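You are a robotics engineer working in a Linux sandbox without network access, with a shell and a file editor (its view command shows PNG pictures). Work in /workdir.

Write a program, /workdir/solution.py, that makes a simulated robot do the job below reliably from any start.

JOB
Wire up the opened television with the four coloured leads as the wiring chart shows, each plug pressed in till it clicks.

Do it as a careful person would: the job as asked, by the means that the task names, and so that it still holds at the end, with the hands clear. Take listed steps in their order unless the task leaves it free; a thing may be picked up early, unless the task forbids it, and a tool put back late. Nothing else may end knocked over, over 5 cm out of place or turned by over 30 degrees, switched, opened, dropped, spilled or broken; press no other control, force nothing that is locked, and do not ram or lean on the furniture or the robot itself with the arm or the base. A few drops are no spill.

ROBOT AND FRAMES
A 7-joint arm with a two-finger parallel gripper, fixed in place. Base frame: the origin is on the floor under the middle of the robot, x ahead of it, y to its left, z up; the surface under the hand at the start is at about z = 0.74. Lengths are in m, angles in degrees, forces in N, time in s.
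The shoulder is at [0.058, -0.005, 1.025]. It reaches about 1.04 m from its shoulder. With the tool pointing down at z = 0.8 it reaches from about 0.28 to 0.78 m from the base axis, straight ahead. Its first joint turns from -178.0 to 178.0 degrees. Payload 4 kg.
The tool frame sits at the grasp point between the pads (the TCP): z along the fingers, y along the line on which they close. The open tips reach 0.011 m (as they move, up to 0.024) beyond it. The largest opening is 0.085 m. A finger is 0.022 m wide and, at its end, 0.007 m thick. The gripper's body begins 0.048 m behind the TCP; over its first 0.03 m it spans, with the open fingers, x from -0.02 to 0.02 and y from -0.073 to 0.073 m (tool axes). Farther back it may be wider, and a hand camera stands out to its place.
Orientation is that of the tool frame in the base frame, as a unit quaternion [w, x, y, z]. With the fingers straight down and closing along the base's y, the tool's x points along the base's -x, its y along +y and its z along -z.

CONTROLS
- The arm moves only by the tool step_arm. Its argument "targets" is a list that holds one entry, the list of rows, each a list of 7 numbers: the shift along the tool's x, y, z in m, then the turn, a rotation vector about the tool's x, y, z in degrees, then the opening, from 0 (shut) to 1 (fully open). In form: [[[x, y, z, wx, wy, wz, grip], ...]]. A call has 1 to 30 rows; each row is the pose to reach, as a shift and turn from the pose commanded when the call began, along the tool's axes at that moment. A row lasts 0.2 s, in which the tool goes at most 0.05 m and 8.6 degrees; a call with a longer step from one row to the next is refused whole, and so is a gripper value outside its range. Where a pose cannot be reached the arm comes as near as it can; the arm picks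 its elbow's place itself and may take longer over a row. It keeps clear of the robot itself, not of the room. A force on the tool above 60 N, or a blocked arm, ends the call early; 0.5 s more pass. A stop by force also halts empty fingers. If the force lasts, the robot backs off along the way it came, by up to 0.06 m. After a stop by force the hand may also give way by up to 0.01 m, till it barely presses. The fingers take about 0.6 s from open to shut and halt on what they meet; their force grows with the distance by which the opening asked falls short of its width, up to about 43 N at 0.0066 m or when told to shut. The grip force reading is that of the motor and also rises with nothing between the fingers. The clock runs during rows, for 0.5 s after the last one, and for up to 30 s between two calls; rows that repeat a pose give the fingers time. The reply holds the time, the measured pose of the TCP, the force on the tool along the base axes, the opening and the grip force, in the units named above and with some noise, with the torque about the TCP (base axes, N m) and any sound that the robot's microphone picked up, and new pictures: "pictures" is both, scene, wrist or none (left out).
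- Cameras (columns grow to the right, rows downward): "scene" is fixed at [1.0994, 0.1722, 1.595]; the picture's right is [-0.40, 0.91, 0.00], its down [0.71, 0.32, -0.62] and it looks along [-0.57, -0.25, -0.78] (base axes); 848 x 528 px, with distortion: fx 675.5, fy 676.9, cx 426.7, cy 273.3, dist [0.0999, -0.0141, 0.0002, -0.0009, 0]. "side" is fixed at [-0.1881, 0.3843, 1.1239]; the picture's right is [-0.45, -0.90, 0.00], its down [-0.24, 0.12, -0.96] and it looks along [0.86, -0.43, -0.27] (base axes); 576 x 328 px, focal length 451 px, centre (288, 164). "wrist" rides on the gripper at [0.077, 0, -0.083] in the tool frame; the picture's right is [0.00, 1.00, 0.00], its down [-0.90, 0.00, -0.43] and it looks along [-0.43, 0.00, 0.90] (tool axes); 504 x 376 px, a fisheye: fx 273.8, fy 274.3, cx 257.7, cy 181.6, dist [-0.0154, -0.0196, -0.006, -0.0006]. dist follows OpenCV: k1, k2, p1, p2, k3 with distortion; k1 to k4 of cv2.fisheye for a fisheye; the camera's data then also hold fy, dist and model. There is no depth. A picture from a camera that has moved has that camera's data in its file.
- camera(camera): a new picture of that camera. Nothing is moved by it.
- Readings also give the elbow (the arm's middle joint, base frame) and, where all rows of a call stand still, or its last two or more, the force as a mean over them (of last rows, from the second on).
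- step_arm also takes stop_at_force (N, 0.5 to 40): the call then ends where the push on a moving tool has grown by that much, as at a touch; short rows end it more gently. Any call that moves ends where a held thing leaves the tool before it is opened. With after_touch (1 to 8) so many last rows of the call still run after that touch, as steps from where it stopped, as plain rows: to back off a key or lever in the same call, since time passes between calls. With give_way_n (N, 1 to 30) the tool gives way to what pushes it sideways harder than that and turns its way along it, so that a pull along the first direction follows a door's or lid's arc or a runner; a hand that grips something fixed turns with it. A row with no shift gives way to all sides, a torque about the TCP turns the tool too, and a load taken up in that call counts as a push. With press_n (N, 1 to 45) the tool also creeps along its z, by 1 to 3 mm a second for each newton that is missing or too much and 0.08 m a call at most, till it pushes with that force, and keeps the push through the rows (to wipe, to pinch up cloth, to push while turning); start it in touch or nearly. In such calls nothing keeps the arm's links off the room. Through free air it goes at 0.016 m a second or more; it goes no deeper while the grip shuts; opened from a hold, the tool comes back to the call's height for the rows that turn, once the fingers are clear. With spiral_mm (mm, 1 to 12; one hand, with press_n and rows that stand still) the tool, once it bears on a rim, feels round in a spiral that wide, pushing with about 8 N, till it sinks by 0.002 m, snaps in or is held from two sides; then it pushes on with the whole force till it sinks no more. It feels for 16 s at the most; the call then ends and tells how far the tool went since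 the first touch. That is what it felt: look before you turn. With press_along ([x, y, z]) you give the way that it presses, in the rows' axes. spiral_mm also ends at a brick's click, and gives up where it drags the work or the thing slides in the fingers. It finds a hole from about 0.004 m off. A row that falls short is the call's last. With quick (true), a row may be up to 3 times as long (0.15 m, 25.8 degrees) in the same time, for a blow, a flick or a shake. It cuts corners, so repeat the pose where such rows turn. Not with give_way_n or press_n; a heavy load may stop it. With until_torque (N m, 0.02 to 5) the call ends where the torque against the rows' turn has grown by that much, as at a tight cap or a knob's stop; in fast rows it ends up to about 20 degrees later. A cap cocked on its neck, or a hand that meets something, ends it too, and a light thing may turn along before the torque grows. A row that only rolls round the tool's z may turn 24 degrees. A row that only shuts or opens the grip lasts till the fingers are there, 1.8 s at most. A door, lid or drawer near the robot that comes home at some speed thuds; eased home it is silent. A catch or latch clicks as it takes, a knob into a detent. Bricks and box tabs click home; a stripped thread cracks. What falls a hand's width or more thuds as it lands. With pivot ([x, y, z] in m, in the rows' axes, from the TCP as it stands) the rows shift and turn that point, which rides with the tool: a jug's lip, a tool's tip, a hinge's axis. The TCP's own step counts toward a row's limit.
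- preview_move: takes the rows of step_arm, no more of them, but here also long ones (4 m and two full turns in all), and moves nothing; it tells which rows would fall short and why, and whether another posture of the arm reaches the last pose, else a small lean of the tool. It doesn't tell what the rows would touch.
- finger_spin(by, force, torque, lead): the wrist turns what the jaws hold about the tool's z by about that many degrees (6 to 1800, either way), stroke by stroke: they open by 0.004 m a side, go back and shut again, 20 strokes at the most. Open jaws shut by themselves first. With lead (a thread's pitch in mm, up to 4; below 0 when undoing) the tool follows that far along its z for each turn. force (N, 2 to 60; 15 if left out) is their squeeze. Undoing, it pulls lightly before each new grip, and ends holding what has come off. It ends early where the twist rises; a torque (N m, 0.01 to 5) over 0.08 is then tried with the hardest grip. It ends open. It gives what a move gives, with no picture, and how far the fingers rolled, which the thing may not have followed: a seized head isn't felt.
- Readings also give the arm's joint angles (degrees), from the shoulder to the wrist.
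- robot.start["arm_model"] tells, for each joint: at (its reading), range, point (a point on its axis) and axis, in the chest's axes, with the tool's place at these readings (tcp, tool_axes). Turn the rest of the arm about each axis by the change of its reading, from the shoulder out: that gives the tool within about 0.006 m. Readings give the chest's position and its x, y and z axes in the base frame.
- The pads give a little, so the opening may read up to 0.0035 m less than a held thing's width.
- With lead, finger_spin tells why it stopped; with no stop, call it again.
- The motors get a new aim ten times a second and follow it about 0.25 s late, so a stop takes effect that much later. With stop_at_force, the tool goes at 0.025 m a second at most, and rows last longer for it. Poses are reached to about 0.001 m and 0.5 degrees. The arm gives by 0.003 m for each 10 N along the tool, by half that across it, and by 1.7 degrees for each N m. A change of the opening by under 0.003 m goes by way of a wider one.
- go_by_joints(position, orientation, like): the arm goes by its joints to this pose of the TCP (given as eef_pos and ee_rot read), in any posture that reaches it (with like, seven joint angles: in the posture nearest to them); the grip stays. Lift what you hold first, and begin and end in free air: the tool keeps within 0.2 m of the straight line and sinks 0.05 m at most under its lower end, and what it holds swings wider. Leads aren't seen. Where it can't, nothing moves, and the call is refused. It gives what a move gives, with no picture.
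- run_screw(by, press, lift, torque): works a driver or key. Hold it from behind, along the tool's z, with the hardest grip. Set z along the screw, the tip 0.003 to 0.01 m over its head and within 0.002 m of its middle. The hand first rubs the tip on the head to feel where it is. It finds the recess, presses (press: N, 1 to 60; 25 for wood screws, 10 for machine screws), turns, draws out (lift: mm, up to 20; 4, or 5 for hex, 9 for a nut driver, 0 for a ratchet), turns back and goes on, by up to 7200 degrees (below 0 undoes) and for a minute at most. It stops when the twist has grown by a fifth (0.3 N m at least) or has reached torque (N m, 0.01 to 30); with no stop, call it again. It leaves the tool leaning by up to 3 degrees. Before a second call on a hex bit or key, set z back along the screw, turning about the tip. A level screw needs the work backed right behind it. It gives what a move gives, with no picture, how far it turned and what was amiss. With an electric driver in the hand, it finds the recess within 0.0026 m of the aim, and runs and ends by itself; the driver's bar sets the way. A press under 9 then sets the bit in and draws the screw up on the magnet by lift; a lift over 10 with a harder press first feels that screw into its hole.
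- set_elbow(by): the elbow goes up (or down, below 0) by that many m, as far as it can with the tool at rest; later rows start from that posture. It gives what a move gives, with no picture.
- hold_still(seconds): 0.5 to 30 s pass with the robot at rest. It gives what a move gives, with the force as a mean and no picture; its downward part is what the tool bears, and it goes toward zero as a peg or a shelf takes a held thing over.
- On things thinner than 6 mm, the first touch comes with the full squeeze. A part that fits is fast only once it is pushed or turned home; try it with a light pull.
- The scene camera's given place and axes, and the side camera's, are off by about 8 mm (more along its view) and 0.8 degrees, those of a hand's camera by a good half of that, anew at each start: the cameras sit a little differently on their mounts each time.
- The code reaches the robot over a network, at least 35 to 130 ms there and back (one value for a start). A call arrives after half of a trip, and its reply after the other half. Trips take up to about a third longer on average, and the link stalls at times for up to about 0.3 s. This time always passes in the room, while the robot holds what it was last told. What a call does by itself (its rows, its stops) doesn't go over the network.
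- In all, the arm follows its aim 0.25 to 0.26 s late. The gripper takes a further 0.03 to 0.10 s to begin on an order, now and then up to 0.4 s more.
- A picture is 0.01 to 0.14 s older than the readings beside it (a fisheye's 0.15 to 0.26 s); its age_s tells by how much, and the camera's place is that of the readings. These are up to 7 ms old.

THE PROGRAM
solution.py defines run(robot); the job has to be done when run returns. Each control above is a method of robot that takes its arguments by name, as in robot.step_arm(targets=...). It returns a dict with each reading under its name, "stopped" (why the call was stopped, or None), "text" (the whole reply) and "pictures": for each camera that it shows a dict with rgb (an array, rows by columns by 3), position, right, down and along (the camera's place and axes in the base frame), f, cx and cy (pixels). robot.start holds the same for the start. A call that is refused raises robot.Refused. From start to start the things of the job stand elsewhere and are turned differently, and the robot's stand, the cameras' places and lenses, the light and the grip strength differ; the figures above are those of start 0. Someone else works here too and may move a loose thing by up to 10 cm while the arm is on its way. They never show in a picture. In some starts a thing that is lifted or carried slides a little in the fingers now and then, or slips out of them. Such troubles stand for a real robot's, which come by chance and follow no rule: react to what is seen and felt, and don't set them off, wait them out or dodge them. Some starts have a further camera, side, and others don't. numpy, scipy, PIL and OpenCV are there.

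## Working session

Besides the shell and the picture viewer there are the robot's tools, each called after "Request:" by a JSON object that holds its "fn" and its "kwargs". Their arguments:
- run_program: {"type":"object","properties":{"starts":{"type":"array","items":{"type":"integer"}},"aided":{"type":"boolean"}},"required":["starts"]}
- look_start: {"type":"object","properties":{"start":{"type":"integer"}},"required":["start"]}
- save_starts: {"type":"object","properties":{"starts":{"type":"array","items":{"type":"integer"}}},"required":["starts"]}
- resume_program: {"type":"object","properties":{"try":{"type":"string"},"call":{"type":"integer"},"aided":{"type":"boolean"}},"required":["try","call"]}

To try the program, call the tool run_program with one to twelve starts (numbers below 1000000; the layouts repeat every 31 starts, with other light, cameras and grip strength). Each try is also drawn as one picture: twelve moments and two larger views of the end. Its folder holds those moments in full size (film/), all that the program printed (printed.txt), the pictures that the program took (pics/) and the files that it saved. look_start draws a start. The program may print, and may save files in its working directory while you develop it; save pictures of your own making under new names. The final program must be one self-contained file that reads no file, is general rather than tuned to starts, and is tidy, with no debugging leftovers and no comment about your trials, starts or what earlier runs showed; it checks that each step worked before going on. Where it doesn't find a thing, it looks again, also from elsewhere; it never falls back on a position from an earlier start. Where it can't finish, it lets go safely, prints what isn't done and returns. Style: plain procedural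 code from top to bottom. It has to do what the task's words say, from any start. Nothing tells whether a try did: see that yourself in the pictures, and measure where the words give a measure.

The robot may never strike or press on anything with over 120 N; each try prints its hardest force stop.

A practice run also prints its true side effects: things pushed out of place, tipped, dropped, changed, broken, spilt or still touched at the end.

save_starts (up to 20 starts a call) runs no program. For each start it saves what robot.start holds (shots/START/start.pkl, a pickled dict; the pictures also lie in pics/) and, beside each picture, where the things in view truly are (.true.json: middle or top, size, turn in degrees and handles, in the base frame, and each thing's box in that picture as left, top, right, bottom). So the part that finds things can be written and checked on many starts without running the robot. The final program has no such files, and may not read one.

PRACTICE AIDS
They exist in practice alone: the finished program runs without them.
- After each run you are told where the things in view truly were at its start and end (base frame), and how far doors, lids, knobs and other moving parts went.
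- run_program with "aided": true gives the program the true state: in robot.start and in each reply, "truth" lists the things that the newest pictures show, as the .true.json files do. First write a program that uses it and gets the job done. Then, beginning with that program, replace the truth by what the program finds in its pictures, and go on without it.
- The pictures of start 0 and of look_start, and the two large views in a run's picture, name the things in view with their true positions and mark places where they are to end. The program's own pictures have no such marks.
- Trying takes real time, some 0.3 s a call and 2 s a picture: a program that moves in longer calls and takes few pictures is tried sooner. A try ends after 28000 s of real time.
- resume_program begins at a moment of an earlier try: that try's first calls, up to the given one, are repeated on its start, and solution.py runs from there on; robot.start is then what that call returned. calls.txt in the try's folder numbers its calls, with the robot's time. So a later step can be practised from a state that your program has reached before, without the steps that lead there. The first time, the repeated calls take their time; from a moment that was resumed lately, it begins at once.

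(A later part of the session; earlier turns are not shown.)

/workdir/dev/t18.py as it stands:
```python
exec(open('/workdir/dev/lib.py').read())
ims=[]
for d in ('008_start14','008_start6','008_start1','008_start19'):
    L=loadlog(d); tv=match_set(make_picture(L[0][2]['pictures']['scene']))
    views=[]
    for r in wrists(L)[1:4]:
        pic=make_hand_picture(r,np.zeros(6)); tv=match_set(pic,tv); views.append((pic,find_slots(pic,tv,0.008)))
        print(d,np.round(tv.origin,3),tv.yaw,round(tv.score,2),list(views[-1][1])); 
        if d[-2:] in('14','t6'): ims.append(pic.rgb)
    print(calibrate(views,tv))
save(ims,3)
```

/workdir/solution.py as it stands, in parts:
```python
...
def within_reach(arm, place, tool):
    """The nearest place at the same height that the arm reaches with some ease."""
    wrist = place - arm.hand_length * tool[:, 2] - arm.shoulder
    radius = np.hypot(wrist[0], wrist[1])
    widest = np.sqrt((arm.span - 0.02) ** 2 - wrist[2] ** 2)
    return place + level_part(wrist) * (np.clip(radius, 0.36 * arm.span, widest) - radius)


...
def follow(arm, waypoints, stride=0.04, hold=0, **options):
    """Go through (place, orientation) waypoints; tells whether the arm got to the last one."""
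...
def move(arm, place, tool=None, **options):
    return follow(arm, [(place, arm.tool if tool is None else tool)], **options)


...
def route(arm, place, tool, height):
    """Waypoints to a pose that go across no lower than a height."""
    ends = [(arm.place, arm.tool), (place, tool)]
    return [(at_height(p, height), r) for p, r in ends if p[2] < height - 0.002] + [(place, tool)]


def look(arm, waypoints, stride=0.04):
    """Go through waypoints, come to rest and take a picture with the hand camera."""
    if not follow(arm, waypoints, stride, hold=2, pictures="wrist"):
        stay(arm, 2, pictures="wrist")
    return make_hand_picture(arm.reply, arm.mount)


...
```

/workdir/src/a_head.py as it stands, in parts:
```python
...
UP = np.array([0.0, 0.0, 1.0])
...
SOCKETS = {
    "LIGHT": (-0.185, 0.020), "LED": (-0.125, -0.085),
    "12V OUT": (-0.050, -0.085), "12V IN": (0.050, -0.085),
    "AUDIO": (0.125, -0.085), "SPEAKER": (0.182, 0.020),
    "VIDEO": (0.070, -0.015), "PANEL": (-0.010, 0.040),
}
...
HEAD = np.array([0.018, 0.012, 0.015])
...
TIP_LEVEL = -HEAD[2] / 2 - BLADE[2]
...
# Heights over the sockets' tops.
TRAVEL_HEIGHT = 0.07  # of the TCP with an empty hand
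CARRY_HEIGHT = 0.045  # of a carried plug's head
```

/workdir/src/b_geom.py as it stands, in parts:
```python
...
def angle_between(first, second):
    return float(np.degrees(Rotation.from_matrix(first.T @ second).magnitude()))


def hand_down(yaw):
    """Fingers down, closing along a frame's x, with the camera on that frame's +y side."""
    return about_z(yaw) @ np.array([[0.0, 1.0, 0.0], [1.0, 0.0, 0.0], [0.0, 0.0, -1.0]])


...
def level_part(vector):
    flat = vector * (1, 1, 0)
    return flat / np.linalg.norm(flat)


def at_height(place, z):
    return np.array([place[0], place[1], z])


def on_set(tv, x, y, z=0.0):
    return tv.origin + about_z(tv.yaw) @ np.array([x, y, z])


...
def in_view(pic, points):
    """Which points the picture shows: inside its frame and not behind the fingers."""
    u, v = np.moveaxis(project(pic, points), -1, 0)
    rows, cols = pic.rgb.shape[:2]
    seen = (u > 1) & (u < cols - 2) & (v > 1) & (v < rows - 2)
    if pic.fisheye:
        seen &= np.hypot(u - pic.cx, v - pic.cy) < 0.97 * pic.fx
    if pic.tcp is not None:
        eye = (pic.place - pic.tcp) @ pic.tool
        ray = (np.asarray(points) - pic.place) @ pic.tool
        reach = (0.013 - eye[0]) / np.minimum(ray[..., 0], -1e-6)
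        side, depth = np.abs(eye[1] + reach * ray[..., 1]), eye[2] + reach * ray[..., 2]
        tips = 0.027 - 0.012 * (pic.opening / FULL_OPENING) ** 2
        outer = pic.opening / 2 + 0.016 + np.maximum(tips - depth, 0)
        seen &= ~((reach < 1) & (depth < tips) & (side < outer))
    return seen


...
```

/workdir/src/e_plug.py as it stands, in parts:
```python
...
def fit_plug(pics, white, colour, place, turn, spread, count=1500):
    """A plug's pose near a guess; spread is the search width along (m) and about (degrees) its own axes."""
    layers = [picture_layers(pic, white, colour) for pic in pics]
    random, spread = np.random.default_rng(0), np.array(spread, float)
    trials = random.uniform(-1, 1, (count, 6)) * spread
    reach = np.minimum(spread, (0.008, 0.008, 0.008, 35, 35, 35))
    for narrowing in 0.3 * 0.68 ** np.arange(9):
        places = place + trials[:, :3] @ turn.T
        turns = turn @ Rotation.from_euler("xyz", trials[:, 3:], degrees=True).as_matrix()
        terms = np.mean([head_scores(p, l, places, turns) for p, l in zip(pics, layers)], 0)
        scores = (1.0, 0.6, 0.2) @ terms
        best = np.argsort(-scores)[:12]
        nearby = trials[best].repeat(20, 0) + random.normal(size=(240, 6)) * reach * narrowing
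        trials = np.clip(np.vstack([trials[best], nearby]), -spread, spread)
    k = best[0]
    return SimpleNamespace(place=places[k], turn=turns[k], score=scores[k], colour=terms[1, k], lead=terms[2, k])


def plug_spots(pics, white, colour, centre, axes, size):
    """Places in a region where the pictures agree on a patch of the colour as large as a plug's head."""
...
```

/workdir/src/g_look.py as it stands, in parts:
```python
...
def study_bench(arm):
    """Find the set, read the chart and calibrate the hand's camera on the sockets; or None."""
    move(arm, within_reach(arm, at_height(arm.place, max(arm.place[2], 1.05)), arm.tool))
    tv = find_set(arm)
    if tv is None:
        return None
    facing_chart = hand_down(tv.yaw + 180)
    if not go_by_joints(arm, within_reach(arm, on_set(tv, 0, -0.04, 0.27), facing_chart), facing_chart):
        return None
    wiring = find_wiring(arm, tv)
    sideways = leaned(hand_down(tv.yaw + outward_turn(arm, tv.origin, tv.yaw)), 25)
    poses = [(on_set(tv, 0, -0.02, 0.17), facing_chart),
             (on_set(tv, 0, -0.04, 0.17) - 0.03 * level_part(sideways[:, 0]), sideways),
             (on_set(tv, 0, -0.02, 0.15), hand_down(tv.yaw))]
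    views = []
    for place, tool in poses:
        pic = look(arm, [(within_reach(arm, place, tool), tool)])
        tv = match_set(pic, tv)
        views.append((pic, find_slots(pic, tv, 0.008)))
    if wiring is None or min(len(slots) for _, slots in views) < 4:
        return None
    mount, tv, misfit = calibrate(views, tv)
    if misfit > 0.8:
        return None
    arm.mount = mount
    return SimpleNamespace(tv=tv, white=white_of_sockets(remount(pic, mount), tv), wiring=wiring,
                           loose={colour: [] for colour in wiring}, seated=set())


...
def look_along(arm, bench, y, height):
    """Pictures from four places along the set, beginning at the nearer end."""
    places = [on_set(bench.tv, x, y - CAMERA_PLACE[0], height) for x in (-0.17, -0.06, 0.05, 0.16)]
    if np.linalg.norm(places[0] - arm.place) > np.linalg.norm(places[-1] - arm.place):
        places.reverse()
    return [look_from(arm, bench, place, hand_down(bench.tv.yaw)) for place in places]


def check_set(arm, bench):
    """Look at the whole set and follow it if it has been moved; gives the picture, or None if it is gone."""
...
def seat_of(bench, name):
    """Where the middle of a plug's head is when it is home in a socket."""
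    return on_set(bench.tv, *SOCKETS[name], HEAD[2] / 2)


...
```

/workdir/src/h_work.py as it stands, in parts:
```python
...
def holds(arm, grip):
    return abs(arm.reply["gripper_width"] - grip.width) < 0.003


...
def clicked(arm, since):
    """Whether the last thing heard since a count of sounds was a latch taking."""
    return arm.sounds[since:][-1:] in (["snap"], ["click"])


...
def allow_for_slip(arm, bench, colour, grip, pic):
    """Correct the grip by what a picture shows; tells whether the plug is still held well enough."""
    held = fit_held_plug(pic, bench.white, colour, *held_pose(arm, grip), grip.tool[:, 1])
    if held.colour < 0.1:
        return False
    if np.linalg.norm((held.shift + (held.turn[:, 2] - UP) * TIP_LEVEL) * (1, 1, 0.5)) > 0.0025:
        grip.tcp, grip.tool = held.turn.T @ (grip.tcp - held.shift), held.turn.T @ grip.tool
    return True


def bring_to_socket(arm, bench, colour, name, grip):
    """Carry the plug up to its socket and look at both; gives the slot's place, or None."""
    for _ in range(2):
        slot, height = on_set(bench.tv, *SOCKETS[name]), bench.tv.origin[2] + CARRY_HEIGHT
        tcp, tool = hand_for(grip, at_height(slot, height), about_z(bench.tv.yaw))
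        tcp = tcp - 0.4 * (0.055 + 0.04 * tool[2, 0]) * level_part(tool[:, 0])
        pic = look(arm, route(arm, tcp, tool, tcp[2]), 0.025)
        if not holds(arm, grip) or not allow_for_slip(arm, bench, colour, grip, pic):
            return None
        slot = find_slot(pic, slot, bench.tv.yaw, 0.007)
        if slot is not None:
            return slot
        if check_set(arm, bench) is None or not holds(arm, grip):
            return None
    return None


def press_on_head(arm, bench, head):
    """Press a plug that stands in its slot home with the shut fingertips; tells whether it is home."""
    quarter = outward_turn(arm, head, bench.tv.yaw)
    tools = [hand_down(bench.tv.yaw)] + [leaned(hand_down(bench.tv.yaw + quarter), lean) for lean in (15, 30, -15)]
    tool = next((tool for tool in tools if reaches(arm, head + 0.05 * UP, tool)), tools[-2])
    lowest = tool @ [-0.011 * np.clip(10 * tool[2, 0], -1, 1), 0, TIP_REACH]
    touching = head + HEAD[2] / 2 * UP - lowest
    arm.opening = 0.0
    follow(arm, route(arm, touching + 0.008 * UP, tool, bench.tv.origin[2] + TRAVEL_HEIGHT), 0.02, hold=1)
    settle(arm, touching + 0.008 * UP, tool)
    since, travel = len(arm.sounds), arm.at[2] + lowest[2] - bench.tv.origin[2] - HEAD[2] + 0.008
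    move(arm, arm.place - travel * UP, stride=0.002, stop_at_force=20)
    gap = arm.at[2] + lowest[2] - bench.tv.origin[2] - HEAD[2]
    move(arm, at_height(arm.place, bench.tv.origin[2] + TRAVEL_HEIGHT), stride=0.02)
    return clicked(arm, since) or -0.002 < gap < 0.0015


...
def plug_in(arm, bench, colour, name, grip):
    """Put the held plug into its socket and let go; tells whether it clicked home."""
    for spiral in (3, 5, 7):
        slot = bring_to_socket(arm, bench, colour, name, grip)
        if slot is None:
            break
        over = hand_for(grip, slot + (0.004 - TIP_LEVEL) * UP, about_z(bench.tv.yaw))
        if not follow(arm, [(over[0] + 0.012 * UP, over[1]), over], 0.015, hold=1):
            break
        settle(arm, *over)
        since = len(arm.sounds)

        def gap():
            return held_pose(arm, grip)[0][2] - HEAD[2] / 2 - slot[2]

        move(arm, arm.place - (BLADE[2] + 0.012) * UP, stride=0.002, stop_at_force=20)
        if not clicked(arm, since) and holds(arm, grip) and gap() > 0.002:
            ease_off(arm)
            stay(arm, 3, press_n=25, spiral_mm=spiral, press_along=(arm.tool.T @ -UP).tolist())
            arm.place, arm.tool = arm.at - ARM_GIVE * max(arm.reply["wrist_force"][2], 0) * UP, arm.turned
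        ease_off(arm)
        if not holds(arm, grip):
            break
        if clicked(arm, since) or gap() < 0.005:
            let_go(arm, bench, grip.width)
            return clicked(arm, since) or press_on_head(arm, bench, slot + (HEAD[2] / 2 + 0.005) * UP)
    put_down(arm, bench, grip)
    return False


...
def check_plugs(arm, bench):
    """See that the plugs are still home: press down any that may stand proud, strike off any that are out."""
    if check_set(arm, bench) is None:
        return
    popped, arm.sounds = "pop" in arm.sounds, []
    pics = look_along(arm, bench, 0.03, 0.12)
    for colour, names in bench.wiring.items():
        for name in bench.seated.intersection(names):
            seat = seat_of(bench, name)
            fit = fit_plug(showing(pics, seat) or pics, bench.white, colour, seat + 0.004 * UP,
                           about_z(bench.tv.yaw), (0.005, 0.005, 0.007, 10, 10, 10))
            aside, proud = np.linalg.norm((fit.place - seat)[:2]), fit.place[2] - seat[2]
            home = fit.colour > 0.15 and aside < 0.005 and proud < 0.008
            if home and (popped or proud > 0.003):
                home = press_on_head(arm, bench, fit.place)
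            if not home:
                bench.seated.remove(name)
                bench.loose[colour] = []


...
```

```bash
cd /workdir && python3 - <<'E'
def sub(f,a,b):
    s=open(f).read(); assert s.count(a)==1,(f,a,s.count(a)); open(f,'w').write(s.replace(a,b))
sub('src/b_geom.py','''        seen &= ~((reach < 1) & (depth < tips) & (side < outer))
''','''        between = (1.4 * side < pic.opening / 2 - 0.002) & (depth > -0.022)
        seen &= ~((reach < 1) & (depth < tips) & (side < outer)) | between
''')
sub('src/g_look.py','''    poses = [(on_set(tv, 0, -0.02, 0.17), facing_chart),
             (on_set(tv, 0, -0.04, 0.17) - 0.03 * level_part(sideways[:, 0]), sideways),
             (on_set(tv, 0, -0.02, 0.15), hand_down(tv.yaw))]
    views = []
    for place, tool in poses:
        pic = look(arm, [(within_reach(arm, place, tool), tool)])
''','''    views = []
    for y, height, tool in ((-0.02, 0.17, facing_chart), (-0.04, 0.17, sideways), (-0.02, 0.15, hand_down(tv.yaw))):
        pic = look(arm, [(within_reach(arm, on_set(tv, 0, y, height) + 0.07 * tool[:, 2] * (-1, -1, 0), tool), tool)])
''')
sub('src/g_look.py','''    if wiring is None or min(len(slots) for _, slots in views) < 4:''','''    counts = [len(slots) for _, slots in views]
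    if wiring is None or min(counts) < 2 or sum(counts) < 11:''')
sub('src/g_look.py',"*SOCKETS[name], HEAD[2] / 2)","*SOCKETS[name], SEAT_LEVEL)")
sub('src/a_head.py',"TRAVEL_HEIGHT =","SEAT_LEVEL = 0.009  # of the head of a plug that is home\nTRAVEL_HEIGHT =")
sub('src/e_plug.py','''    return SimpleNamespace(
        shift=side[best] * across + rise[best] * UP, colour=filling[best],
        turn=Rotation.from_rotvec(tilt[best] * np.cross(across, UP)).as_matrix())
''','''
    # One picture doesn't tell a slide along the line of sight; that part is left to the touch.
    shift, sight = side[best] * across + rise[best] * UP, turn.T @ (place - pic.place)
    return SimpleNamespace(shift=shift - sight * (shift @ sight) / (sight @ sight), colour=filling[best],
                           turn=Rotation.from_rotvec(tilt[best] * np.cross(across, UP)).as_matrix())
''')
sub('src/h_work.py','''    if np.linalg.norm((held.shift + (held.turn[:, 2] - UP) * TIP_LEVEL) * (1, 1, 0.5)) > 0.0025:''','''    if np.linalg.norm(held.shift) > 0.0013 or angle_between(held.turn, np.eye(3)) > 8:''')
sub('src/h_work.py','''    for _ in range(2):
        slot, height''','''    for short in (0.022, 0.045):
        slot, height''')
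sub('src/h_work.py','''        tcp = tcp - 0.4 * (0.055 + 0.04 * tool[2, 0]) * level_part(tool[:, 0])
''','''        tcp = tcp - short * level_part(tool[:, 0])
''')
sub('src/h_work.py','''        if check_set(arm, bench) is None or not holds(arm, grip):
            return None
    return None
''','''        if check_set(arm, bench) is None or not holds(arm, grip):
            return None
    return on_set(bench.tv, *SOCKETS[name])
''')
sub('src/h_work.py','''    since, travel = len(arm.sounds), arm.at[2] + lowest[2] - bench.tv.origin[2] - HEAD[2] + 0.008
    move(arm, arm.place - travel * UP, stride=0.002, stop_at_force=20)
    gap = arm.at[2] + lowest[2] - bench.tv.origin[2] - HEAD[2]
    move(arm, at_height(arm.place, bench.tv.origin[2] + TRAVEL_HEIGHT), stride=0.02)
    return clicked(arm, since) or -0.002 < gap < 0.0015
''','''    since, home = len(arm.sounds), bench.tv.origin[2] + SEAT_LEVEL + HEAD[2] / 2 - lowest[2]
    move(arm, at_height(arm.place, home - 0.009), stride=0.002, stop_at_force=20)
    proud = arm.at[2] - home
    move(arm, at_height(arm.place, bench.tv.origin[2] + TRAVEL_HEIGHT), stride=0.02)
    return clicked(arm, since) or -0.003 < proud < 0.001
''')
sub('src/h_work.py',"look_along(arm, bench, 0.03, 0.12)","look_along(arm, bench, 0.045, 0.13)")
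sub('src/h_work.py',"(popped or proud > 0.003)","(popped or proud > 0.002)")
sub('src/h_work.py',"seat + 0.004 * UP","seat + 0.003 * UP")
sub('src/h_work.py',"        if not follow(arm, [(over[0] + 0.012 * UP, over[1]), over], 0.015, hold=1):","        if not follow(arm, route(arm, *over, over[0][2] + 0.02), 0.015, hold=1):")
E
python3 dev/t18.py | cut -c1-150 | grep -v namesp; python3 dev/t15.py | cut -c1-60
cat src/*.py dev/wrap.py > solution.py; python3 -c "exec(open('/workdir/solution.py').read())"
```

```text
008_start14 [0.647 0.202 0.781] -133.0 0.83 ['LIGHT', 'LED', '12V OUT', '12V IN', 'AUDIO', 'SPEAKER', 'VIDEO', 'PANEL']
008_start14 [0.65  0.202 0.781] -133.0 0.83 ['LIGHT', '12V IN', 'VIDEO', 'PANEL']
008_start14 [0.65  0.199 0.781] -133.0 0.79 ['LIGHT', '12V OUT', '12V IN', 'SPEAKER', 'VIDEO', 'PANEL']
(array([-0.00235414,  0.00073884,  0.00156785, -0.00053017, -0.00447018,
008_start6 [0.539 0.249 0.781] -139.0 0.78 ['LED', '12V OUT', '12V IN', 'AUDIO', 'SPEAKER', 'VIDEO', 'PANEL']
008_start6 [0.539 0.254 0.781] -139.0 0.78 ['LED', '12V OUT', '12V IN', 'VIDEO', 'PANEL']
008_start6 [0.541 0.254 0.781] -140.0 0.74 ['LED', '12V OUT', '12V IN', 'AUDIO', 'SPEAKER', 'VIDEO', 'PANEL']
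(array([ 0.00505339,  0.00274153, -0.00977412, -0.00500919, -0.00399568,
008_start1 [ 0.54  -0.149  0.781] -175.0 0.83 ['LIGHT', 'LED', '12V OUT', '12V IN', 'AUDIO', 'SPEAKER', 'VIDEO', 'PANEL']
008_start1 [ 0.537 -0.152  0.781] -175.0 0.82 ['LIGHT', '12V OUT', '12V IN', 'VIDEO', 'PANEL']
008_start1 [ 0.532 -0.147  0.781] -175.0 0.79 ['LIGHT', 'LED', '12V OUT', '12V IN', 'AUDIO', 'SPEAKER', 'VIDEO', 'PANEL']
(array([ 0.00334686, -0.00318032,  0.00010943, -0.00583836, -0.00288347,
008_start19 [ 0.506 -0.085  0.781] -178.0 0.82 ['LIGHT', 'LED', '12V OUT', '12V IN', 'AUDIO', 'SPEAKER', 'VIDEO', 'PANEL']
008_start19 [ 0.511 -0.088  0.781] -178.0 0.82 ['LED', '12V OUT', '12V IN', 'VIDEO', 'PANEL']
008_start19 [ 0.506 -0.093  0.781] -178.0 0.78 ['LIGHT', 'LED', '12V OUT', '12V IN', 'AUDIO', 'SPEAKER', 'VIDEO']
(array([-0.00416331,  0.00089884,  0.00178258, -0.00138853, -0.00496985,
start1 blue   w 0.018 T 0 c0.40 tip  0.7  0.2 tilt   3 | tip
start1 yellow w 0.018 T 0 c0.54 tip -1.0  0.1 tilt  -3 | tip
start2 red    w 0.0185 T 2 c0.52 tip -0.2  0.1 tilt   0 | ti
start2 yellow w 0.0182 T 1 c0.51 tip  2.1  0.3 tilt   7 | ti
start3 blue   w 0.0178 T 1 c0.42 tip  0.8  0.5 tilt   5 | ti
start3 red    w 0.0179 T 1 c0.47 tip  0.5 -0.0 tilt   2 | ti
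start4 yellow w 0.018 T 2 c0.55 tip  0.3  0.1 tilt   2 | tip
start6 blue   w 0.0181 T 0 c0.41 tip  1.5 -0.0 tilt   5 | ti
start6 orange w 0.0117 T 1 c0.47 tip  0.5  0.2 tilt   4 | ti
start7 blue   w 0.018 T 0 c0.42 tip  0.4  0.7 tilt   5 | tip
start7 red    w 0.0182 T 0 c0.48 tip -0.4  0.9 tilt   3 | ti
start7 orange w 0.0182 T 2 c0.43 tip -0.1  0.7 tilt   3 | ti
```

Request:
{"fn": "run_program", "kwargs": {"starts": [14,6,8,9,10,11], "aided": true}}

```text
start 14: the program ran to its end; ended at 311 s after 132 calls; force stops 0; side effects: none; picture: runs/009_start14/film.png
truly, at the start (base frame, m): orange lead middle [0.594, 0.534, 0.747]; orange plug middle [0.664, 0.501, 0.758], turned -135.0 degrees; orange plug middle [0.627, 0.464, 0.758], turned -135.0 degrees; red lead middle [0.506, 0.446, 0.747]; red plug middle [0.575, 0.413, 0.758], turned -135.0 degrees; red plug middle [0.538, 0.376, 0.758], turned -135.0 degrees; blue lead middle [0.417, 0.357, 0.747]; blue plug middle [0.487, 0.324, 0.758], turned -135.0 degrees; blue plug middle [0.45, 0.288, 0.758], turned -135.0 degrees; yellow lead middle [0.329, 0.268, 0.747]; yellow plug middle [0.398, 0.236, 0.758], turned -135.0 degrees; yellow plug middle [0.362, 0.199, 0.758], turned -135.0 degrees; opened television middle [0.648, 0.2, 0.762], turned -134.0 degrees
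truly, at the end (base frame, m): orange lead middle [0.705, 0.392, 0.769]; orange plug middle [0.79, 0.32, 0.785], turned -134.0 degrees; orange plug middle [0.673, 0.349, 0.785], turned -134.0 degrees; red lead middle [0.534, 0.304, 0.768]; red plug middle [0.622, 0.295, 0.785], turned -135.0 degrees; red plug middle [0.553, 0.222, 0.784], turned -134.0 degrees; blue lead middle [0.591, 0.222, 0.774]; blue plug middle [0.684, 0.18, 0.785], turned -135.0 degrees; blue plug middle [0.589, 0.16, 0.784], turned -134.0 degrees; yellow lead middle [0.461, 0.138, 0.771]; yellow plug middle [0.501, 0.168, 0.784], turned -134.0 degrees; yellow plug middle [0.538, 0.054, 0.785], turned -133.0 degrees; opened television middle [0.648, 0.2, 0.762], turned -134.0 degrees; wiring chart middle [0.874, 0.042, 0.873], turned -130.0 degrees

start 6: the program ran to its end; ended at 560 s after 256 calls; force stops 0; side effects: none; picture: runs/009_start6/film.png
truly, at the start (base frame, m): orange lead middle [0.523, 0.604, 0.747]; orange plug middle [0.593, 0.572, 0.758], turned -135.0 degrees; orange plug middle [0.556, 0.535, 0.758], turned -135.0 degrees; red lead middle [0.435, 0.516, 0.747]; red plug middle [0.505, 0.483, 0.758], turned -135.0 degrees; red plug middle [0.468, 0.447, 0.758], turned -135.0 degrees; blue lead middle [0.347, 0.428, 0.747]; blue plug middle [0.416, 0.395, 0.758], turned -135.0 degrees; blue plug middle [0.379, 0.358, 0.758], turned -135.0 degrees; yellow lead middle [0.258, 0.339, 0.747]; yellow plug middle [0.328, 0.307, 0.758], turned -135.0 degrees; yellow plug middle [0.291, 0.27, 0.758], turned -135.0 degrees; opened television middle [0.54, 0.25, 0.762], turned -140.0 degrees
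truly, at the end (base frame, m): orange lead middle [0.618, 0.435, 0.768]; orange plug middle [0.695, 0.353, 0.785], turned -142.0 degrees; orange plug middle [0.582, 0.396, 0.785], turned -142.0 degrees; red lead middle [0.438, 0.367, 0.767]; red plug middle [0.524, 0.348, 0.785], turned -142.0 degrees; red plug middle [0.447, 0.284, 0.784], turned -141.0 degrees; blue lead middle [0.486, 0.279, 0.774]; blue plug middle [0.574, 0.226, 0.784], turned -142.0 degrees; blue plug middle [0.477, 0.217, 0.784], turned -142.0 degrees; yellow lead middle [0.345, 0.208, 0.771]; yellow plug middle [0.39, 0.236, 0.784], turned -140.0 degrees; yellow plug middle [0.413, 0.119, 0.784], turned -140.0 degrees; opened television middle [0.54, 0.25, 0.762], turned -140.0 degrees; wiring chart middle [0.809, 0.087, 0.873], turned -133.0 degrees

start 8: the program ran to its end; ended at 330 s after 143 calls; force stops 0; side effects: none; picture: runs/009_start8/film.png
truly, at the start (base frame, m): orange lead middle [0.488, 0.639, 0.747]; orange plug middle [0.558, 0.607, 0.758], turned -135.0 degrees; orange plug middle [0.521, 0.57, 0.758], turned -135.0 degrees; red lead middle [0.4, 0.552, 0.747]; red plug middle [0.469, 0.519, 0.758], turned -135.0 degrees; red plug middle [0.432, 0.482, 0.758], turned -135.0 degrees; blue lead middle [0.311, 0.463, 0.747]; blue plug middle [0.381, 0.43, 0.758], turned -135.0 degrees; blue plug middle [0.344, 0.394, 0.758], turned -135.0 degrees; yellow lead middle [0.223, 0.374, 0.747]; yellow plug middle [0.292, 0.342, 0.758], turned -135.0 degrees; yellow plug middle [0.256, 0.305, 0.758], turned -135.0 degrees
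truly, at the end (base frame, m): orange lead middle [0.622, 0.515, 0.768]; orange plug middle [0.703, 0.438, 0.785], turned -138.0 degrees; orange plug middle [0.588, 0.473, 0.785], turned -137.0 degrees; red lead middle [0.447, 0.435, 0.768]; red plug middle [0.533, 0.421, 0.785], turned -137.0 degrees; red plug middle [0.461, 0.352, 0.785], turned -136.0 degrees; blue lead middle [0.499, 0.35, 0.774]; blue plug middle [0.59, 0.303, 0.785], turned -138.0 degrees; blue plug middle [0.495, 0.288, 0.785], turned -137.0 degrees; yellow lead middle [0.364, 0.272, 0.77]; yellow plug middle [0.406, 0.301, 0.785], turned -136.0 degrees; yellow plug middle [0.438, 0.185, 0.785], turned -136.0 degrees; opened television middle [0.555, 0.325, 0.762], turned -136.0 degrees; wiring chart middle [0.766, 0.173, 0.873], turned -135.0 degrees

start 9: the program ran to its end; ended at 359 s after 159 calls; force stops 0; side effects: none; picture: runs/009_start9/film.png
truly, at the start (base frame, m): orange lead middle [0.747, 0.007, 0.747]; orange plug middle [0.773, -0.065, 0.758], turned 180.0 degrees; orange plug middle [0.721, -0.065, 0.758], turned -180.0 degrees; red lead middle [0.623, 0.007, 0.747]; red plug middle [0.648, -0.065, 0.758], turned 180.0 degrees; red plug middle [0.596, -0.065, 0.758], turned -180.0 degrees; blue lead middle [0.498, 0.007, 0.747]; blue plug middle [0.523, -0.065, 0.758], turned 180.0 degrees; blue plug middle [0.471, -0.065, 0.758], turned -180.0 degrees; yellow lead middle [0.372, 0.007, 0.747]; yellow plug middle [0.398, -0.065, 0.758], turned 180.0 degrees; yellow plug middle [0.346, -0.065, 0.758], turned -180.0 degrees; opened television middle [0.522, -0.255, 0.762], turned -173.0 degrees
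truly, at the end (base frame, m): orange lead middle [0.689, -0.144, 0.768]; orange plug middle [0.708, -0.254, 0.785], turned -174.0 degrees; orange plug middle [0.637, -0.157, 0.785], turned -174.0 degrees; red lead middle [0.5, -0.102, 0.768]; red plug middle [0.562, -0.165, 0.784], turned -174.0 degrees; red plug middle [0.463, -0.177, 0.785], turned -174.0 degrees; blue lead middle [0.492, -0.201, 0.774]; blue plug middle [0.537, -0.294, 0.784], turned -174.0 degrees; blue plug middle [0.451, -0.248, 0.785], turned -174.0 degrees; yellow lead middle [0.337, -0.183, 0.771]; yellow plug middle [0.388, -0.185, 0.785], turned -173.0 degrees; yellow plug middle [0.344, -0.296, 0.785], turned -173.0 degrees; opened television middle [0.522, -0.255, 0.762], turned -173.0 degrees; wiring chart middle [0.563, -0.568, 0.873], turned -178.0 degrees

start 10: the program ran to its end; ended at 327 s after 137 calls; force stops 0; side effects: none; picture: runs/009_start10/film.png
truly, at the start (base frame, m): orange lead middle [0.452, 0.675, 0.747]; orange plug middle [0.522, 0.643, 0.758], turned -135.0 degrees; orange plug middle [0.485, 0.606, 0.758], turned -135.0 degrees; red lead middle [0.364, 0.587, 0.747]; red plug middle [0.434, 0.554, 0.758], turned -135.0 degrees; red plug middle [0.397, 0.517, 0.758], turned -135.0 degrees; blue lead middle [0.276, 0.498, 0.747]; blue plug middle [0.345, 0.466, 0.758], turned -135.0 degrees; blue plug middle [0.309, 0.429, 0.758], turned -135.0 degrees; yellow lead middle [0.187, 0.41, 0.747]; yellow plug middle [0.257, 0.377, 0.758], turned -135.0 degrees; yellow plug middle [0.22, 0.341, 0.758], turned -135.0 degrees
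truly, at the end (base frame, m): orange lead middle [0.587, 0.532, 0.768]; orange plug middle [0.666, 0.453, 0.785], turned -138.0 degrees; orange plug middle [0.551, 0.491, 0.785], turned -138.0 degrees; red lead middle [0.409, 0.458, 0.768]; red plug middle [0.496, 0.441, 0.785], turned -138.0 degrees; red plug middle [0.421, 0.375, 0.785], turned -139.0 degrees; blue lead middle [0.459, 0.372, 0.774]; blue plug middle [0.549, 0.322, 0.785], turned -139.0 degrees; blue plug middle [0.452, 0.309, 0.785], turned -139.0 degrees; yellow lead middle [0.322, 0.297, 0.77]; yellow plug middle [0.365, 0.325, 0.785], turned -138.0 degrees; yellow plug middle [0.392, 0.209, 0.785], turned -137.0 degrees; opened television middle [0.514, 0.345, 0.762], turned -138.0 degrees; wiring chart middle [0.715, 0.149, 0.873], turned -131.0 degrees

start 11: the program ran to its end; ended at 323 s after 140 calls; force stops 0; side effects: none; picture: runs/009_start11/film.png
truly, at the start (base frame, m): orange lead middle [0.558, 0.569, 0.747]; orange plug middle [0.628, 0.536, 0.758], turned -135.0 degrees; orange plug middle [0.591, 0.5, 0.758], turned -135.0 degrees; red lead middle [0.47, 0.481, 0.747]; red plug middle [0.54, 0.448, 0.758], turned -135.0 degrees; red plug middle [0.503, 0.411, 0.758], turned -135.0 degrees; blue lead middle [0.382, 0.392, 0.747]; blue plug middle [0.451, 0.36, 0.758], turned -135.0 degrees; blue plug middle [0.415, 0.323, 0.758], turned -135.0 degrees; yellow lead middle [0.293, 0.304, 0.747]; yellow plug middle [0.363, 0.271, 0.758], turned -135.0 degrees; yellow plug middle [0.326, 0.234, 0.758], turned -135.0 degrees
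truly, at the end (base frame, m): orange lead middle [0.615, 0.429, 0.768]; orange plug middle [0.708, 0.367, 0.785], turned -128.0 degrees; orange plug middle [0.588, 0.382, 0.785], turned -128.0 degrees; red lead middle [0.455, 0.321, 0.767]; red plug middle [0.543, 0.322, 0.784], turned -129.0 degrees; red plug middle [0.482, 0.242, 0.784], turned -127.0 degrees; blue lead middle [0.521, 0.246, 0.774]; blue plug middle [0.618, 0.215, 0.785], turned -129.0 degrees; blue plug middle [0.526, 0.184, 0.785], turned -127.0 degrees; yellow lead middle [0.4, 0.146, 0.77]; yellow plug middle [0.437, 0.182, 0.785], turned -127.0 degrees; yellow plug middle [0.486, 0.074, 0.785], turned -127.0 degrees; opened television middle [0.58, 0.231, 0.762], turned -127.0 degrees; wiring chart middle [0.827, 0.029, 0.873], turned -138.0 degrees
```

```bash
cd /workdir && ls runs | tail -20 && wc -l src/*.py && grep -v '^$' runs/009_start6/printed.txt | cut -c1-200 | head -150
```

```text
005_start27
005_start5
006_start14
006_start19
007_start1
007_start2
007_start3
007_start4
007_start6
007_start7
008_start1
008_start14
008_start19
008_start6
009_start10
009_start11
009_start14
009_start6
009_start8
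009_start9
   54 src/a_head.py
  124 src/b_geom.py
  109 src/c_tv.py
   69 src/d_colour.py
  145 src/e_plug.py
  128 src/f_move.py
  131 src/g_look.py
  287 src/h_work.py
 1047 total
   match_set 0.77 [0.526 0.272 0.781] -140.0
#8 t24 study_bench [0.5389 0.2498 0.7802] -141.3 mount [ 5.2  3.7 -9.7]
#12 t34 search_plugs {'red': [((0.94), (0.39), (0.55), [-0.119, -0.201, -0.019]), ((0.88), (0.39), (0.59), [-0.066, -0.198, -0.018])], 'orange': [((0.88), (0.31), (0.44), [-0.242, -0.213, -0.017]), ((
#15 t62 fit_plug blue n2 s0.85 c0.37 l0.61 err [ 0.9 -1.1 -0.4] yaw -3 tilt 5/0
#16 t64 fit_plug blue n3 s0.90 c0.39 l0.55 err [ 0.8 -0.6 -0.6] yaw -2 tilt 3/0
#20 t70 pick_up blue VIDEO shift 0 -> (np.float64(0.018), array([ 0. ,  0.1, 21.3])) w 0.0178
#21 t73 fit_held_plug c0.42 shift [-0.1  0.  -0. ] tilt [5. 0.] | nominal err [ 0.2 -0.3 -0.8] yaw 0 tilt 0/3 | fit err [ 0.1  0.1 -0.8] yaw 0 tilt 5/3
#21 t73 bring_to_socket [ 0.7 -1.3  0. ]
      #25 ['heard: snap', 'stopped in row 14: the force on the tool changed by as much '] F [-0.3, 1.5, 0.3]
#28 t84 plug_in blue VIDEO True err [ 1.2 -1.9 -0.8] yaw -0 tilt 0/0
#31 t92 fit_plug blue n2 s0.88 c0.39 l0.61 err [ 2.5 -0.7 -0.3] yaw 5 tilt 14/8
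#32 t95 fit_plug blue n3 s0.90 c0.40 l0.49 err [ 1.4  0.5 -0. ] yaw 0 tilt 8/8
#36 t101 pick_up blue PANEL shift 0 -> (np.float64(0.018), array([ 0. ,  0.3, 20.9])) w 0.0185
#37 t105 fit_held_plug c0.41 shift [-0.   0.2 -0.2] tilt [5. 0.] | nominal err [-0.7  0.3 -0.2] yaw 1 tilt 0/1 | fit err [-0.7  0.9 -0.4] yaw 1 tilt 4/1
#37 t105 bring_to_socket [0.4 0.5 0. ]
      #41 ['heard: snap'] F [-2.8, -1.7, 16.1]
#44 t115 plug_in blue PANEL True err [ 2.5 -0.5 -0.8] yaw 1 tilt 0/1
#47 t123 fit_plug red n2 s0.92 c0.44 l0.66 err [ 1.7 -0.6  0.7] yaw -3 tilt 5/0
#48 t126 fit_plug red n3 s0.98 c0.48 l0.61 err [ 1.3 -0.3  0.5] yaw -1 tilt 3/0
#52 t131 pick_up red 12V IN shift 0 -> (np.float64(0.018), array([ 0. , -1.3, 20.5])) w 0.0179
#53 t135 fit_held_plug c0.46 shift [-0.   0.4 -0.3] tilt [5. 0.] | nominal err [-0.1 -0.8 -0.5] yaw -0 tilt 0/3 | fit err [-0.1 -0.1 -0.8] yaw -0 tilt 5/3
#53 t135 bring_to_socket [-0.3 -1.9  0. ]
      #56 ['heard: snap', 'stopped in row 14: the force on the tool changed by as much '] F [0.8, 0.3, 0.5]
#59 t144 plug_in red 12V IN True err [-0.4 -0.9 -0.8] yaw -0 tilt 0/1
#62 t153 fit_plug red n2 s0.90 c0.43 l0.61 err [ 1.2 -1.  -1.2] yaw 6 tilt 8/5
#63 t156 fit_plug red n3 s0.98 c0.47 l0.53 err [ 1.2  0.3 -0.8] yaw 2 tilt 7/5
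#68 t162 pick_up red 12V OUT shift 0 -> (np.float64(0.018), array([ 0. , -0.4, 19.4])) w 0.0186
#69 t165 fit_held_plug c0.50 shift [-0. -0.  0.] tilt [3. 0.] | nominal err [-0.2  0.3 -0.6] yaw 2 tilt 0/1 | fit err [-0.2  0.5 -0.6] yaw 2 tilt 3/1
#69 t165 bring_to_socket [-1.9 -0.5  0. ]
      #72 ['heard: snap'] F [-3.1, -0.4, 16.8]
#75 t174 plug_in red 12V OUT True err [-0.3  1.  -0.8] yaw 2 tilt 0/1
#78 t183 fit_plug yellow n2 s0.91 c0.47 l0.69 err [ 1.5 -0.1  0.2] yaw 1 tilt 2/0
#79 t186 fit_plug yellow n3 s0.98 c0.53 l0.64 err [1.5 0.1 0.7] yaw 0 tilt 0/0
#82 t190 pick_up yellow AUDIO shift 0 -> (np.float64(0.018), array([ 0. ,  1.3, 20.7])) w 0.0178
#83 t193 fit_held_plug c0.54 shift [-0.2  0.4 -0.3] tilt [7. 0.] | nominal err [ 0.  -0.6  0.1] yaw -1 tilt 0/0 | fit err [-0.2  0.4 -0.2] yaw -1 tilt 8/0
#83 t193 bring_to_socket [ 0.3 -3.3  0. ]
      #87 ['heard: snap', 'stopped in row 14: the force on the tool changed by as much '] F [0.4, 0.0, 0.0]
#90 t203 plug_in yellow AUDIO True err [ 0.1 -2.7 -0.8] yaw -0 tilt 0/0
#93 t212 fit_plug yellow n2 s0.96 c0.54 l0.71 err [ 1.  -0.  -0.4] yaw -4 tilt 8/7
#94 t215 fit_plug yellow n3 s1.01 c0.57 l0.64 err [ 0.8  0.3 -0.1] yaw -4 tilt 7/7
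#99 t221 pick_up yellow SPEAKER shift 0 -> (np.float64(0.018), array([ 0. , -0.6, 20.4])) w 0.0189
#100 t225 fit_held_plug c0.48 shift [-0.   0.1 -0.1] tilt [5. 0.] | nominal err [0.7 0.3 0. ] yaw -1 tilt 0/3 | fit err [ 0.6  0.8 -0.1] yaw -1 tilt 5/3
#100 t225 bring_to_socket [ 2.7 -2.8  0. ]
      #103 ['heard: snap', 'stopped in row 14: the force on the tool changed by as much '] F [0.5, 0.2, -0.3]
#106 t234 plug_in yellow SPEAKER True err [ 2.  -3.4 -0.8] yaw -0 tilt 0/1
#109 t245 fit_plug orange n2 s0.73 c0.20 l0.54 err [-0.3  0.9  2.4] yaw -0 tilt 3/0
#110 t248 fit_plug orange n3 s0.73 c0.21 l0.48 err [0.4 0.8 1.3] yaw -1 tilt 2/0
#114 t254 pick_up orange LED shift 0 -> (np.float64(0.012), array([10.3, -0. , 25.2])) w 0.0119
#115 t257 fit_held_plug c0.49 shift [-0.2 -0.2 -0. ] tilt [0. 3.] | nominal err [0.  0.4 0.8] yaw -1 tilt 0/3 | fit err [-0.4  0.3  0.8] yaw -1 tilt 3/3
#115 t257 bring_to_socket [-2.1  1.1  0. ]
      #118 ['heard: snap'] F [-3.5, -4.3, 14.2]
#121 t266 plug_in orange LED True err [ 0.   2.2 -0.8] yaw -0 tilt 0/1
#124 t278 fit_plug orange n2 s0.75 c0.21 l0.52 err [-0.6  0.7  1.1] yaw 1 tilt 1/6
#125 t281 fit_plug orange n3 s0.72 c0.19 l0.51 err [-0.5  0.6  0.5] yaw 1 tilt 1/6
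#129 t287 pick_up orange LIGHT shift 0 -> (np.float64(0.012), array([10.6, -0. , 24.6])) w 0.0118
#130 t291 fit_held_plug c0.57 shift [-0.4  0.1 -0.1] tilt [0. 0.] | nominal err [0.3 0.4 0.5] yaw 1 tilt 0/3 | fit err [-0.1  0.5  0.4] yaw 1 tilt 0/3
#130 t291 bring_to_socket [-0.9  2.9  0. ]
      #133 ['heard: snap'] F [-4.9, -0.2, 13.2]
#136 t300 plug_in orange LIGHT True err [ 2.8  3.2 -0.8] yaw -0 tilt 0/2
#141 t314 fit_plug red n1 s1.27 c0.52 l0.42 err [-4.   2.5 -4.8] yaw 2 tilt 0/0 proud -2.5
#141 t314 fit_plug red n1 s1.24 c0.63 l0.39 err [ 1.8 -5.7 -3.3] yaw -0 tilt 2/1 proud -1.2
#141 t314 fit_plug orange n3 s1.00 c0.46 l0.65 err [ 2.   2.6 -1.5] yaw -2 tilt 2/2 proud 0.9
#141 t314 fit_plug orange n2 s1.12 c0.59 l0.40 err [ 0.5  4.5 -1.2] yaw 3 tilt 3/0 proud 0.8
#141 t314 fit_plug yellow n2 s1.16 c0.64 l0.44 err [ 1.3 -5.1 -1.6] yaw -6 tilt 5/0 proud 1.1
#141 t314 fit_plug yellow n3 s0.99 c0.53 l0.57 err [ 2.2 -2.6 -0.8] yaw -1 tilt 2/0 proud 1.5
#141 t314 fit_plug blue n4 s0.74 c0.18 l0.35 err [ 1.6  1.1 -2.4] yaw 3 tilt 7/1 proud 0.0
#141 t314 fit_plug blue n4 s0.92 c0.39 l0.58 err [ 1.2 -3.2 -0.1] yaw -2 tilt 3/0 proud 2.1
#146 t331 search_plugs {'red': [((0.97), (0.43), (0.63), [0.053, -0.087, 0.009])]}
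#148 t337 fit_plug red n2 s0.99 c0.44 l0.64 err [ 1.2 -0.5 -1.3] yaw -3 tilt 4/1
#149 t340 fit_plug red n3 s1.05 c0.48 l0.60 err [ 0.9 -0.5 -1.4] yaw -1 tilt 2/1
#154 t346 pick_up red 12V IN shift 0 -> (np.float64(0.018), array([ 0. , -0.1, 20.2])) w 0.0181
      #155 ['heard: pop'] F [0.0, -0.5, 0.9]
#155 t348 fit_held_plug c0.48 shift [-0.1  0.5 -0.3] tilt [6. 0.] | nominal err [ 0.1 -1.3 -0.5] yaw -1 tilt 0/2 | fit err [ 0.  -0.3 -0.7] yaw -1 tilt 6/2
#155 t348 bring_to_socket [-0.7 -2.1  0. ]
      #158 ['heard: snap'] F [-0.4, 0.1, 16.7]
#161 t358 plug_in red 12V IN True err [-0.4 -0.9 -0.8] yaw -0 tilt 0/3
#166 t369 fit_plug red n1 s1.26 c0.52 l0.46 err [-3.7  2.9 -4.8] yaw 2 tilt 1/0 proud -2.5
#170 t377 press_on_head True
#170 t377 fit_plug red n1 s1.24 c0.64 l0.43 err [ 1.1 -5.8 -2. ] yaw -2 tilt 0/3 proud 0.3
#170 t377 fit_plug orange n3 s0.98 c0.49 l0.63 err [ 1.6  2.3 -0.8] yaw 3 tilt 6/1 proud 1.3
#174 t387 press_on_head True
#174 t387 fit_plug orange n2 s1.06 c0.57 l0.39 err [ 0.1  4.3 -1.1] yaw 2 tilt 4/0 proud 0.9
#177 t396 press_on_head True
#177 t396 fit_plug yellow n2 s1.17 c0.65 l0.41 err [ 0.9 -5.1 -1.1] yaw -6 tilt 4/0 proud 1.5
      #181 ['stopped in row 11: the force on the tool changed by as much '] F [0.0, 1.1, 2.4]
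#182 t407 press_on_head True
#182 t407 fit_plug yellow n3 s1.00 c0.53 l0.56 err [ 2.1 -2.7 -0.7] yaw -1 tilt 2/0 proud 1.6
      #186 ['stopped in row 11: the force on the tool changed by as much '] F [-0.6, 1.0, 1.1]
#187 t416 press_on_head True
#187 t416 fit_plug blue n4 s0.73 c0.21 l0.33 err [ 1.9 -0.9 -1.2] yaw 2 tilt 4/0 proud 1.2
#191 t425 press_on_head True
#191 t425 fit_plug blue n4 s0.92 c0.39 l0.58 err [ 1.5 -3.2 -0.8] yaw -2 tilt 3/0 proud 1.6
#196 t435 press_on_head True
#201 t447 search_plugs {'red': [((0.96), (0.42), (0.62), [0.053, -0.088, 0.01])]}
#203 t453 fit_plug red n2 s1.02 c0.46 l0.67 err [1.3 0.4 0. ] yaw -3 tilt 4/3
#204 t455 fit_plug red n3 s1.06 c0.50 l0.61 err [1.2 0.3 0.6] yaw -3 tilt 4/3
#208 t461 pick_up red 12V IN shift 0 -> (np.float64(0.018), array([ 0. ,  0.3, 20.5])) w 0.0185
      #209 ['heard: pop'] F [0.8, -0.2, -0.8]
#209 t463 fit_held_plug c0.50 shift [-0.   0.7 -0.5] tilt [2. 0.] | nominal err [0.1 0.3 0.7] yaw -2 tilt 0/2 | fit err [0.1 1.2 0.2] yaw -2 tilt 1/2
#209 t463 bring_to_socket [-0.8 -2.   0. ]
      #212 ['heard: snap', 'stopped in row 14: the force on the tool changed by as much '] F [2.2, 0.8, 0.2]
#215 t473 plug_in red 12V IN True err [-0.4 -0.9  0.2] yaw -1 tilt 0/0
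#220 t484 fit_plug red n1 s1.27 c0.52 l0.41 err [-2.5  3.1 -3.8] yaw 3 tilt 2/0 proud -1.7
#225 t493 press_on_head True
#225 t493 fit_plug red n2 s1.10 c0.53 l0.51 err [-0.4 -2.5 -0.9] yaw -6 tilt 7/0 proud 0.7
#228 t500 press_on_head True
#228 t500 fit_plug orange n3 s1.01 c0.48 l0.64 err [ 1.7  1.9 -1.5] yaw 3 tilt 6/0 proud 0.6
#233 t511 press_on_head True
#233 t511 fit_plug orange n2 s1.13 c0.59 l0.38 err [-0.3  4.  -1.7] yaw 2 tilt 1/0 proud 0.7
#237 t521 press_on_head True
#237 t521 fit_plug yellow n2 s1.16 c0.64 l0.39 err [ 1.2 -5.4 -1. ] yaw -2 tilt 1/0 proud 0.4
      #240 ['stopped in row 10: the force on the tool changed by as much '] F [-0.1, -0.3, 1.6]
#241 t530 press_on_head True
#241 t530 fit_plug yellow n3 s1.01 c0.54 l0.57 err [ 2.1 -2.4  0.2] yaw -1 tilt 2/0 proud 1.5
      #245 ['stopped in row 10: the force on the tool changed by as much '] F [-0.3, -0.1, 0.9]
#246 t540 press_on_head True
#246 t540 fit_plug blue n4 s0.75 c0.17 l0.33 err [ 2.5  1.  -1.5] yaw 4 tilt 5/0 proud -0.0
#251 t550 press_on_head True
#251 t550 fit_plug blue n4 s0.95 c0.39 l0.57 err [ 1.3 -3.2 -0.1] yaw -2 tilt 4/0 proud 1.4
#255 t558 press_on_head True
All four leads are plugged in as the chart shows.
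```

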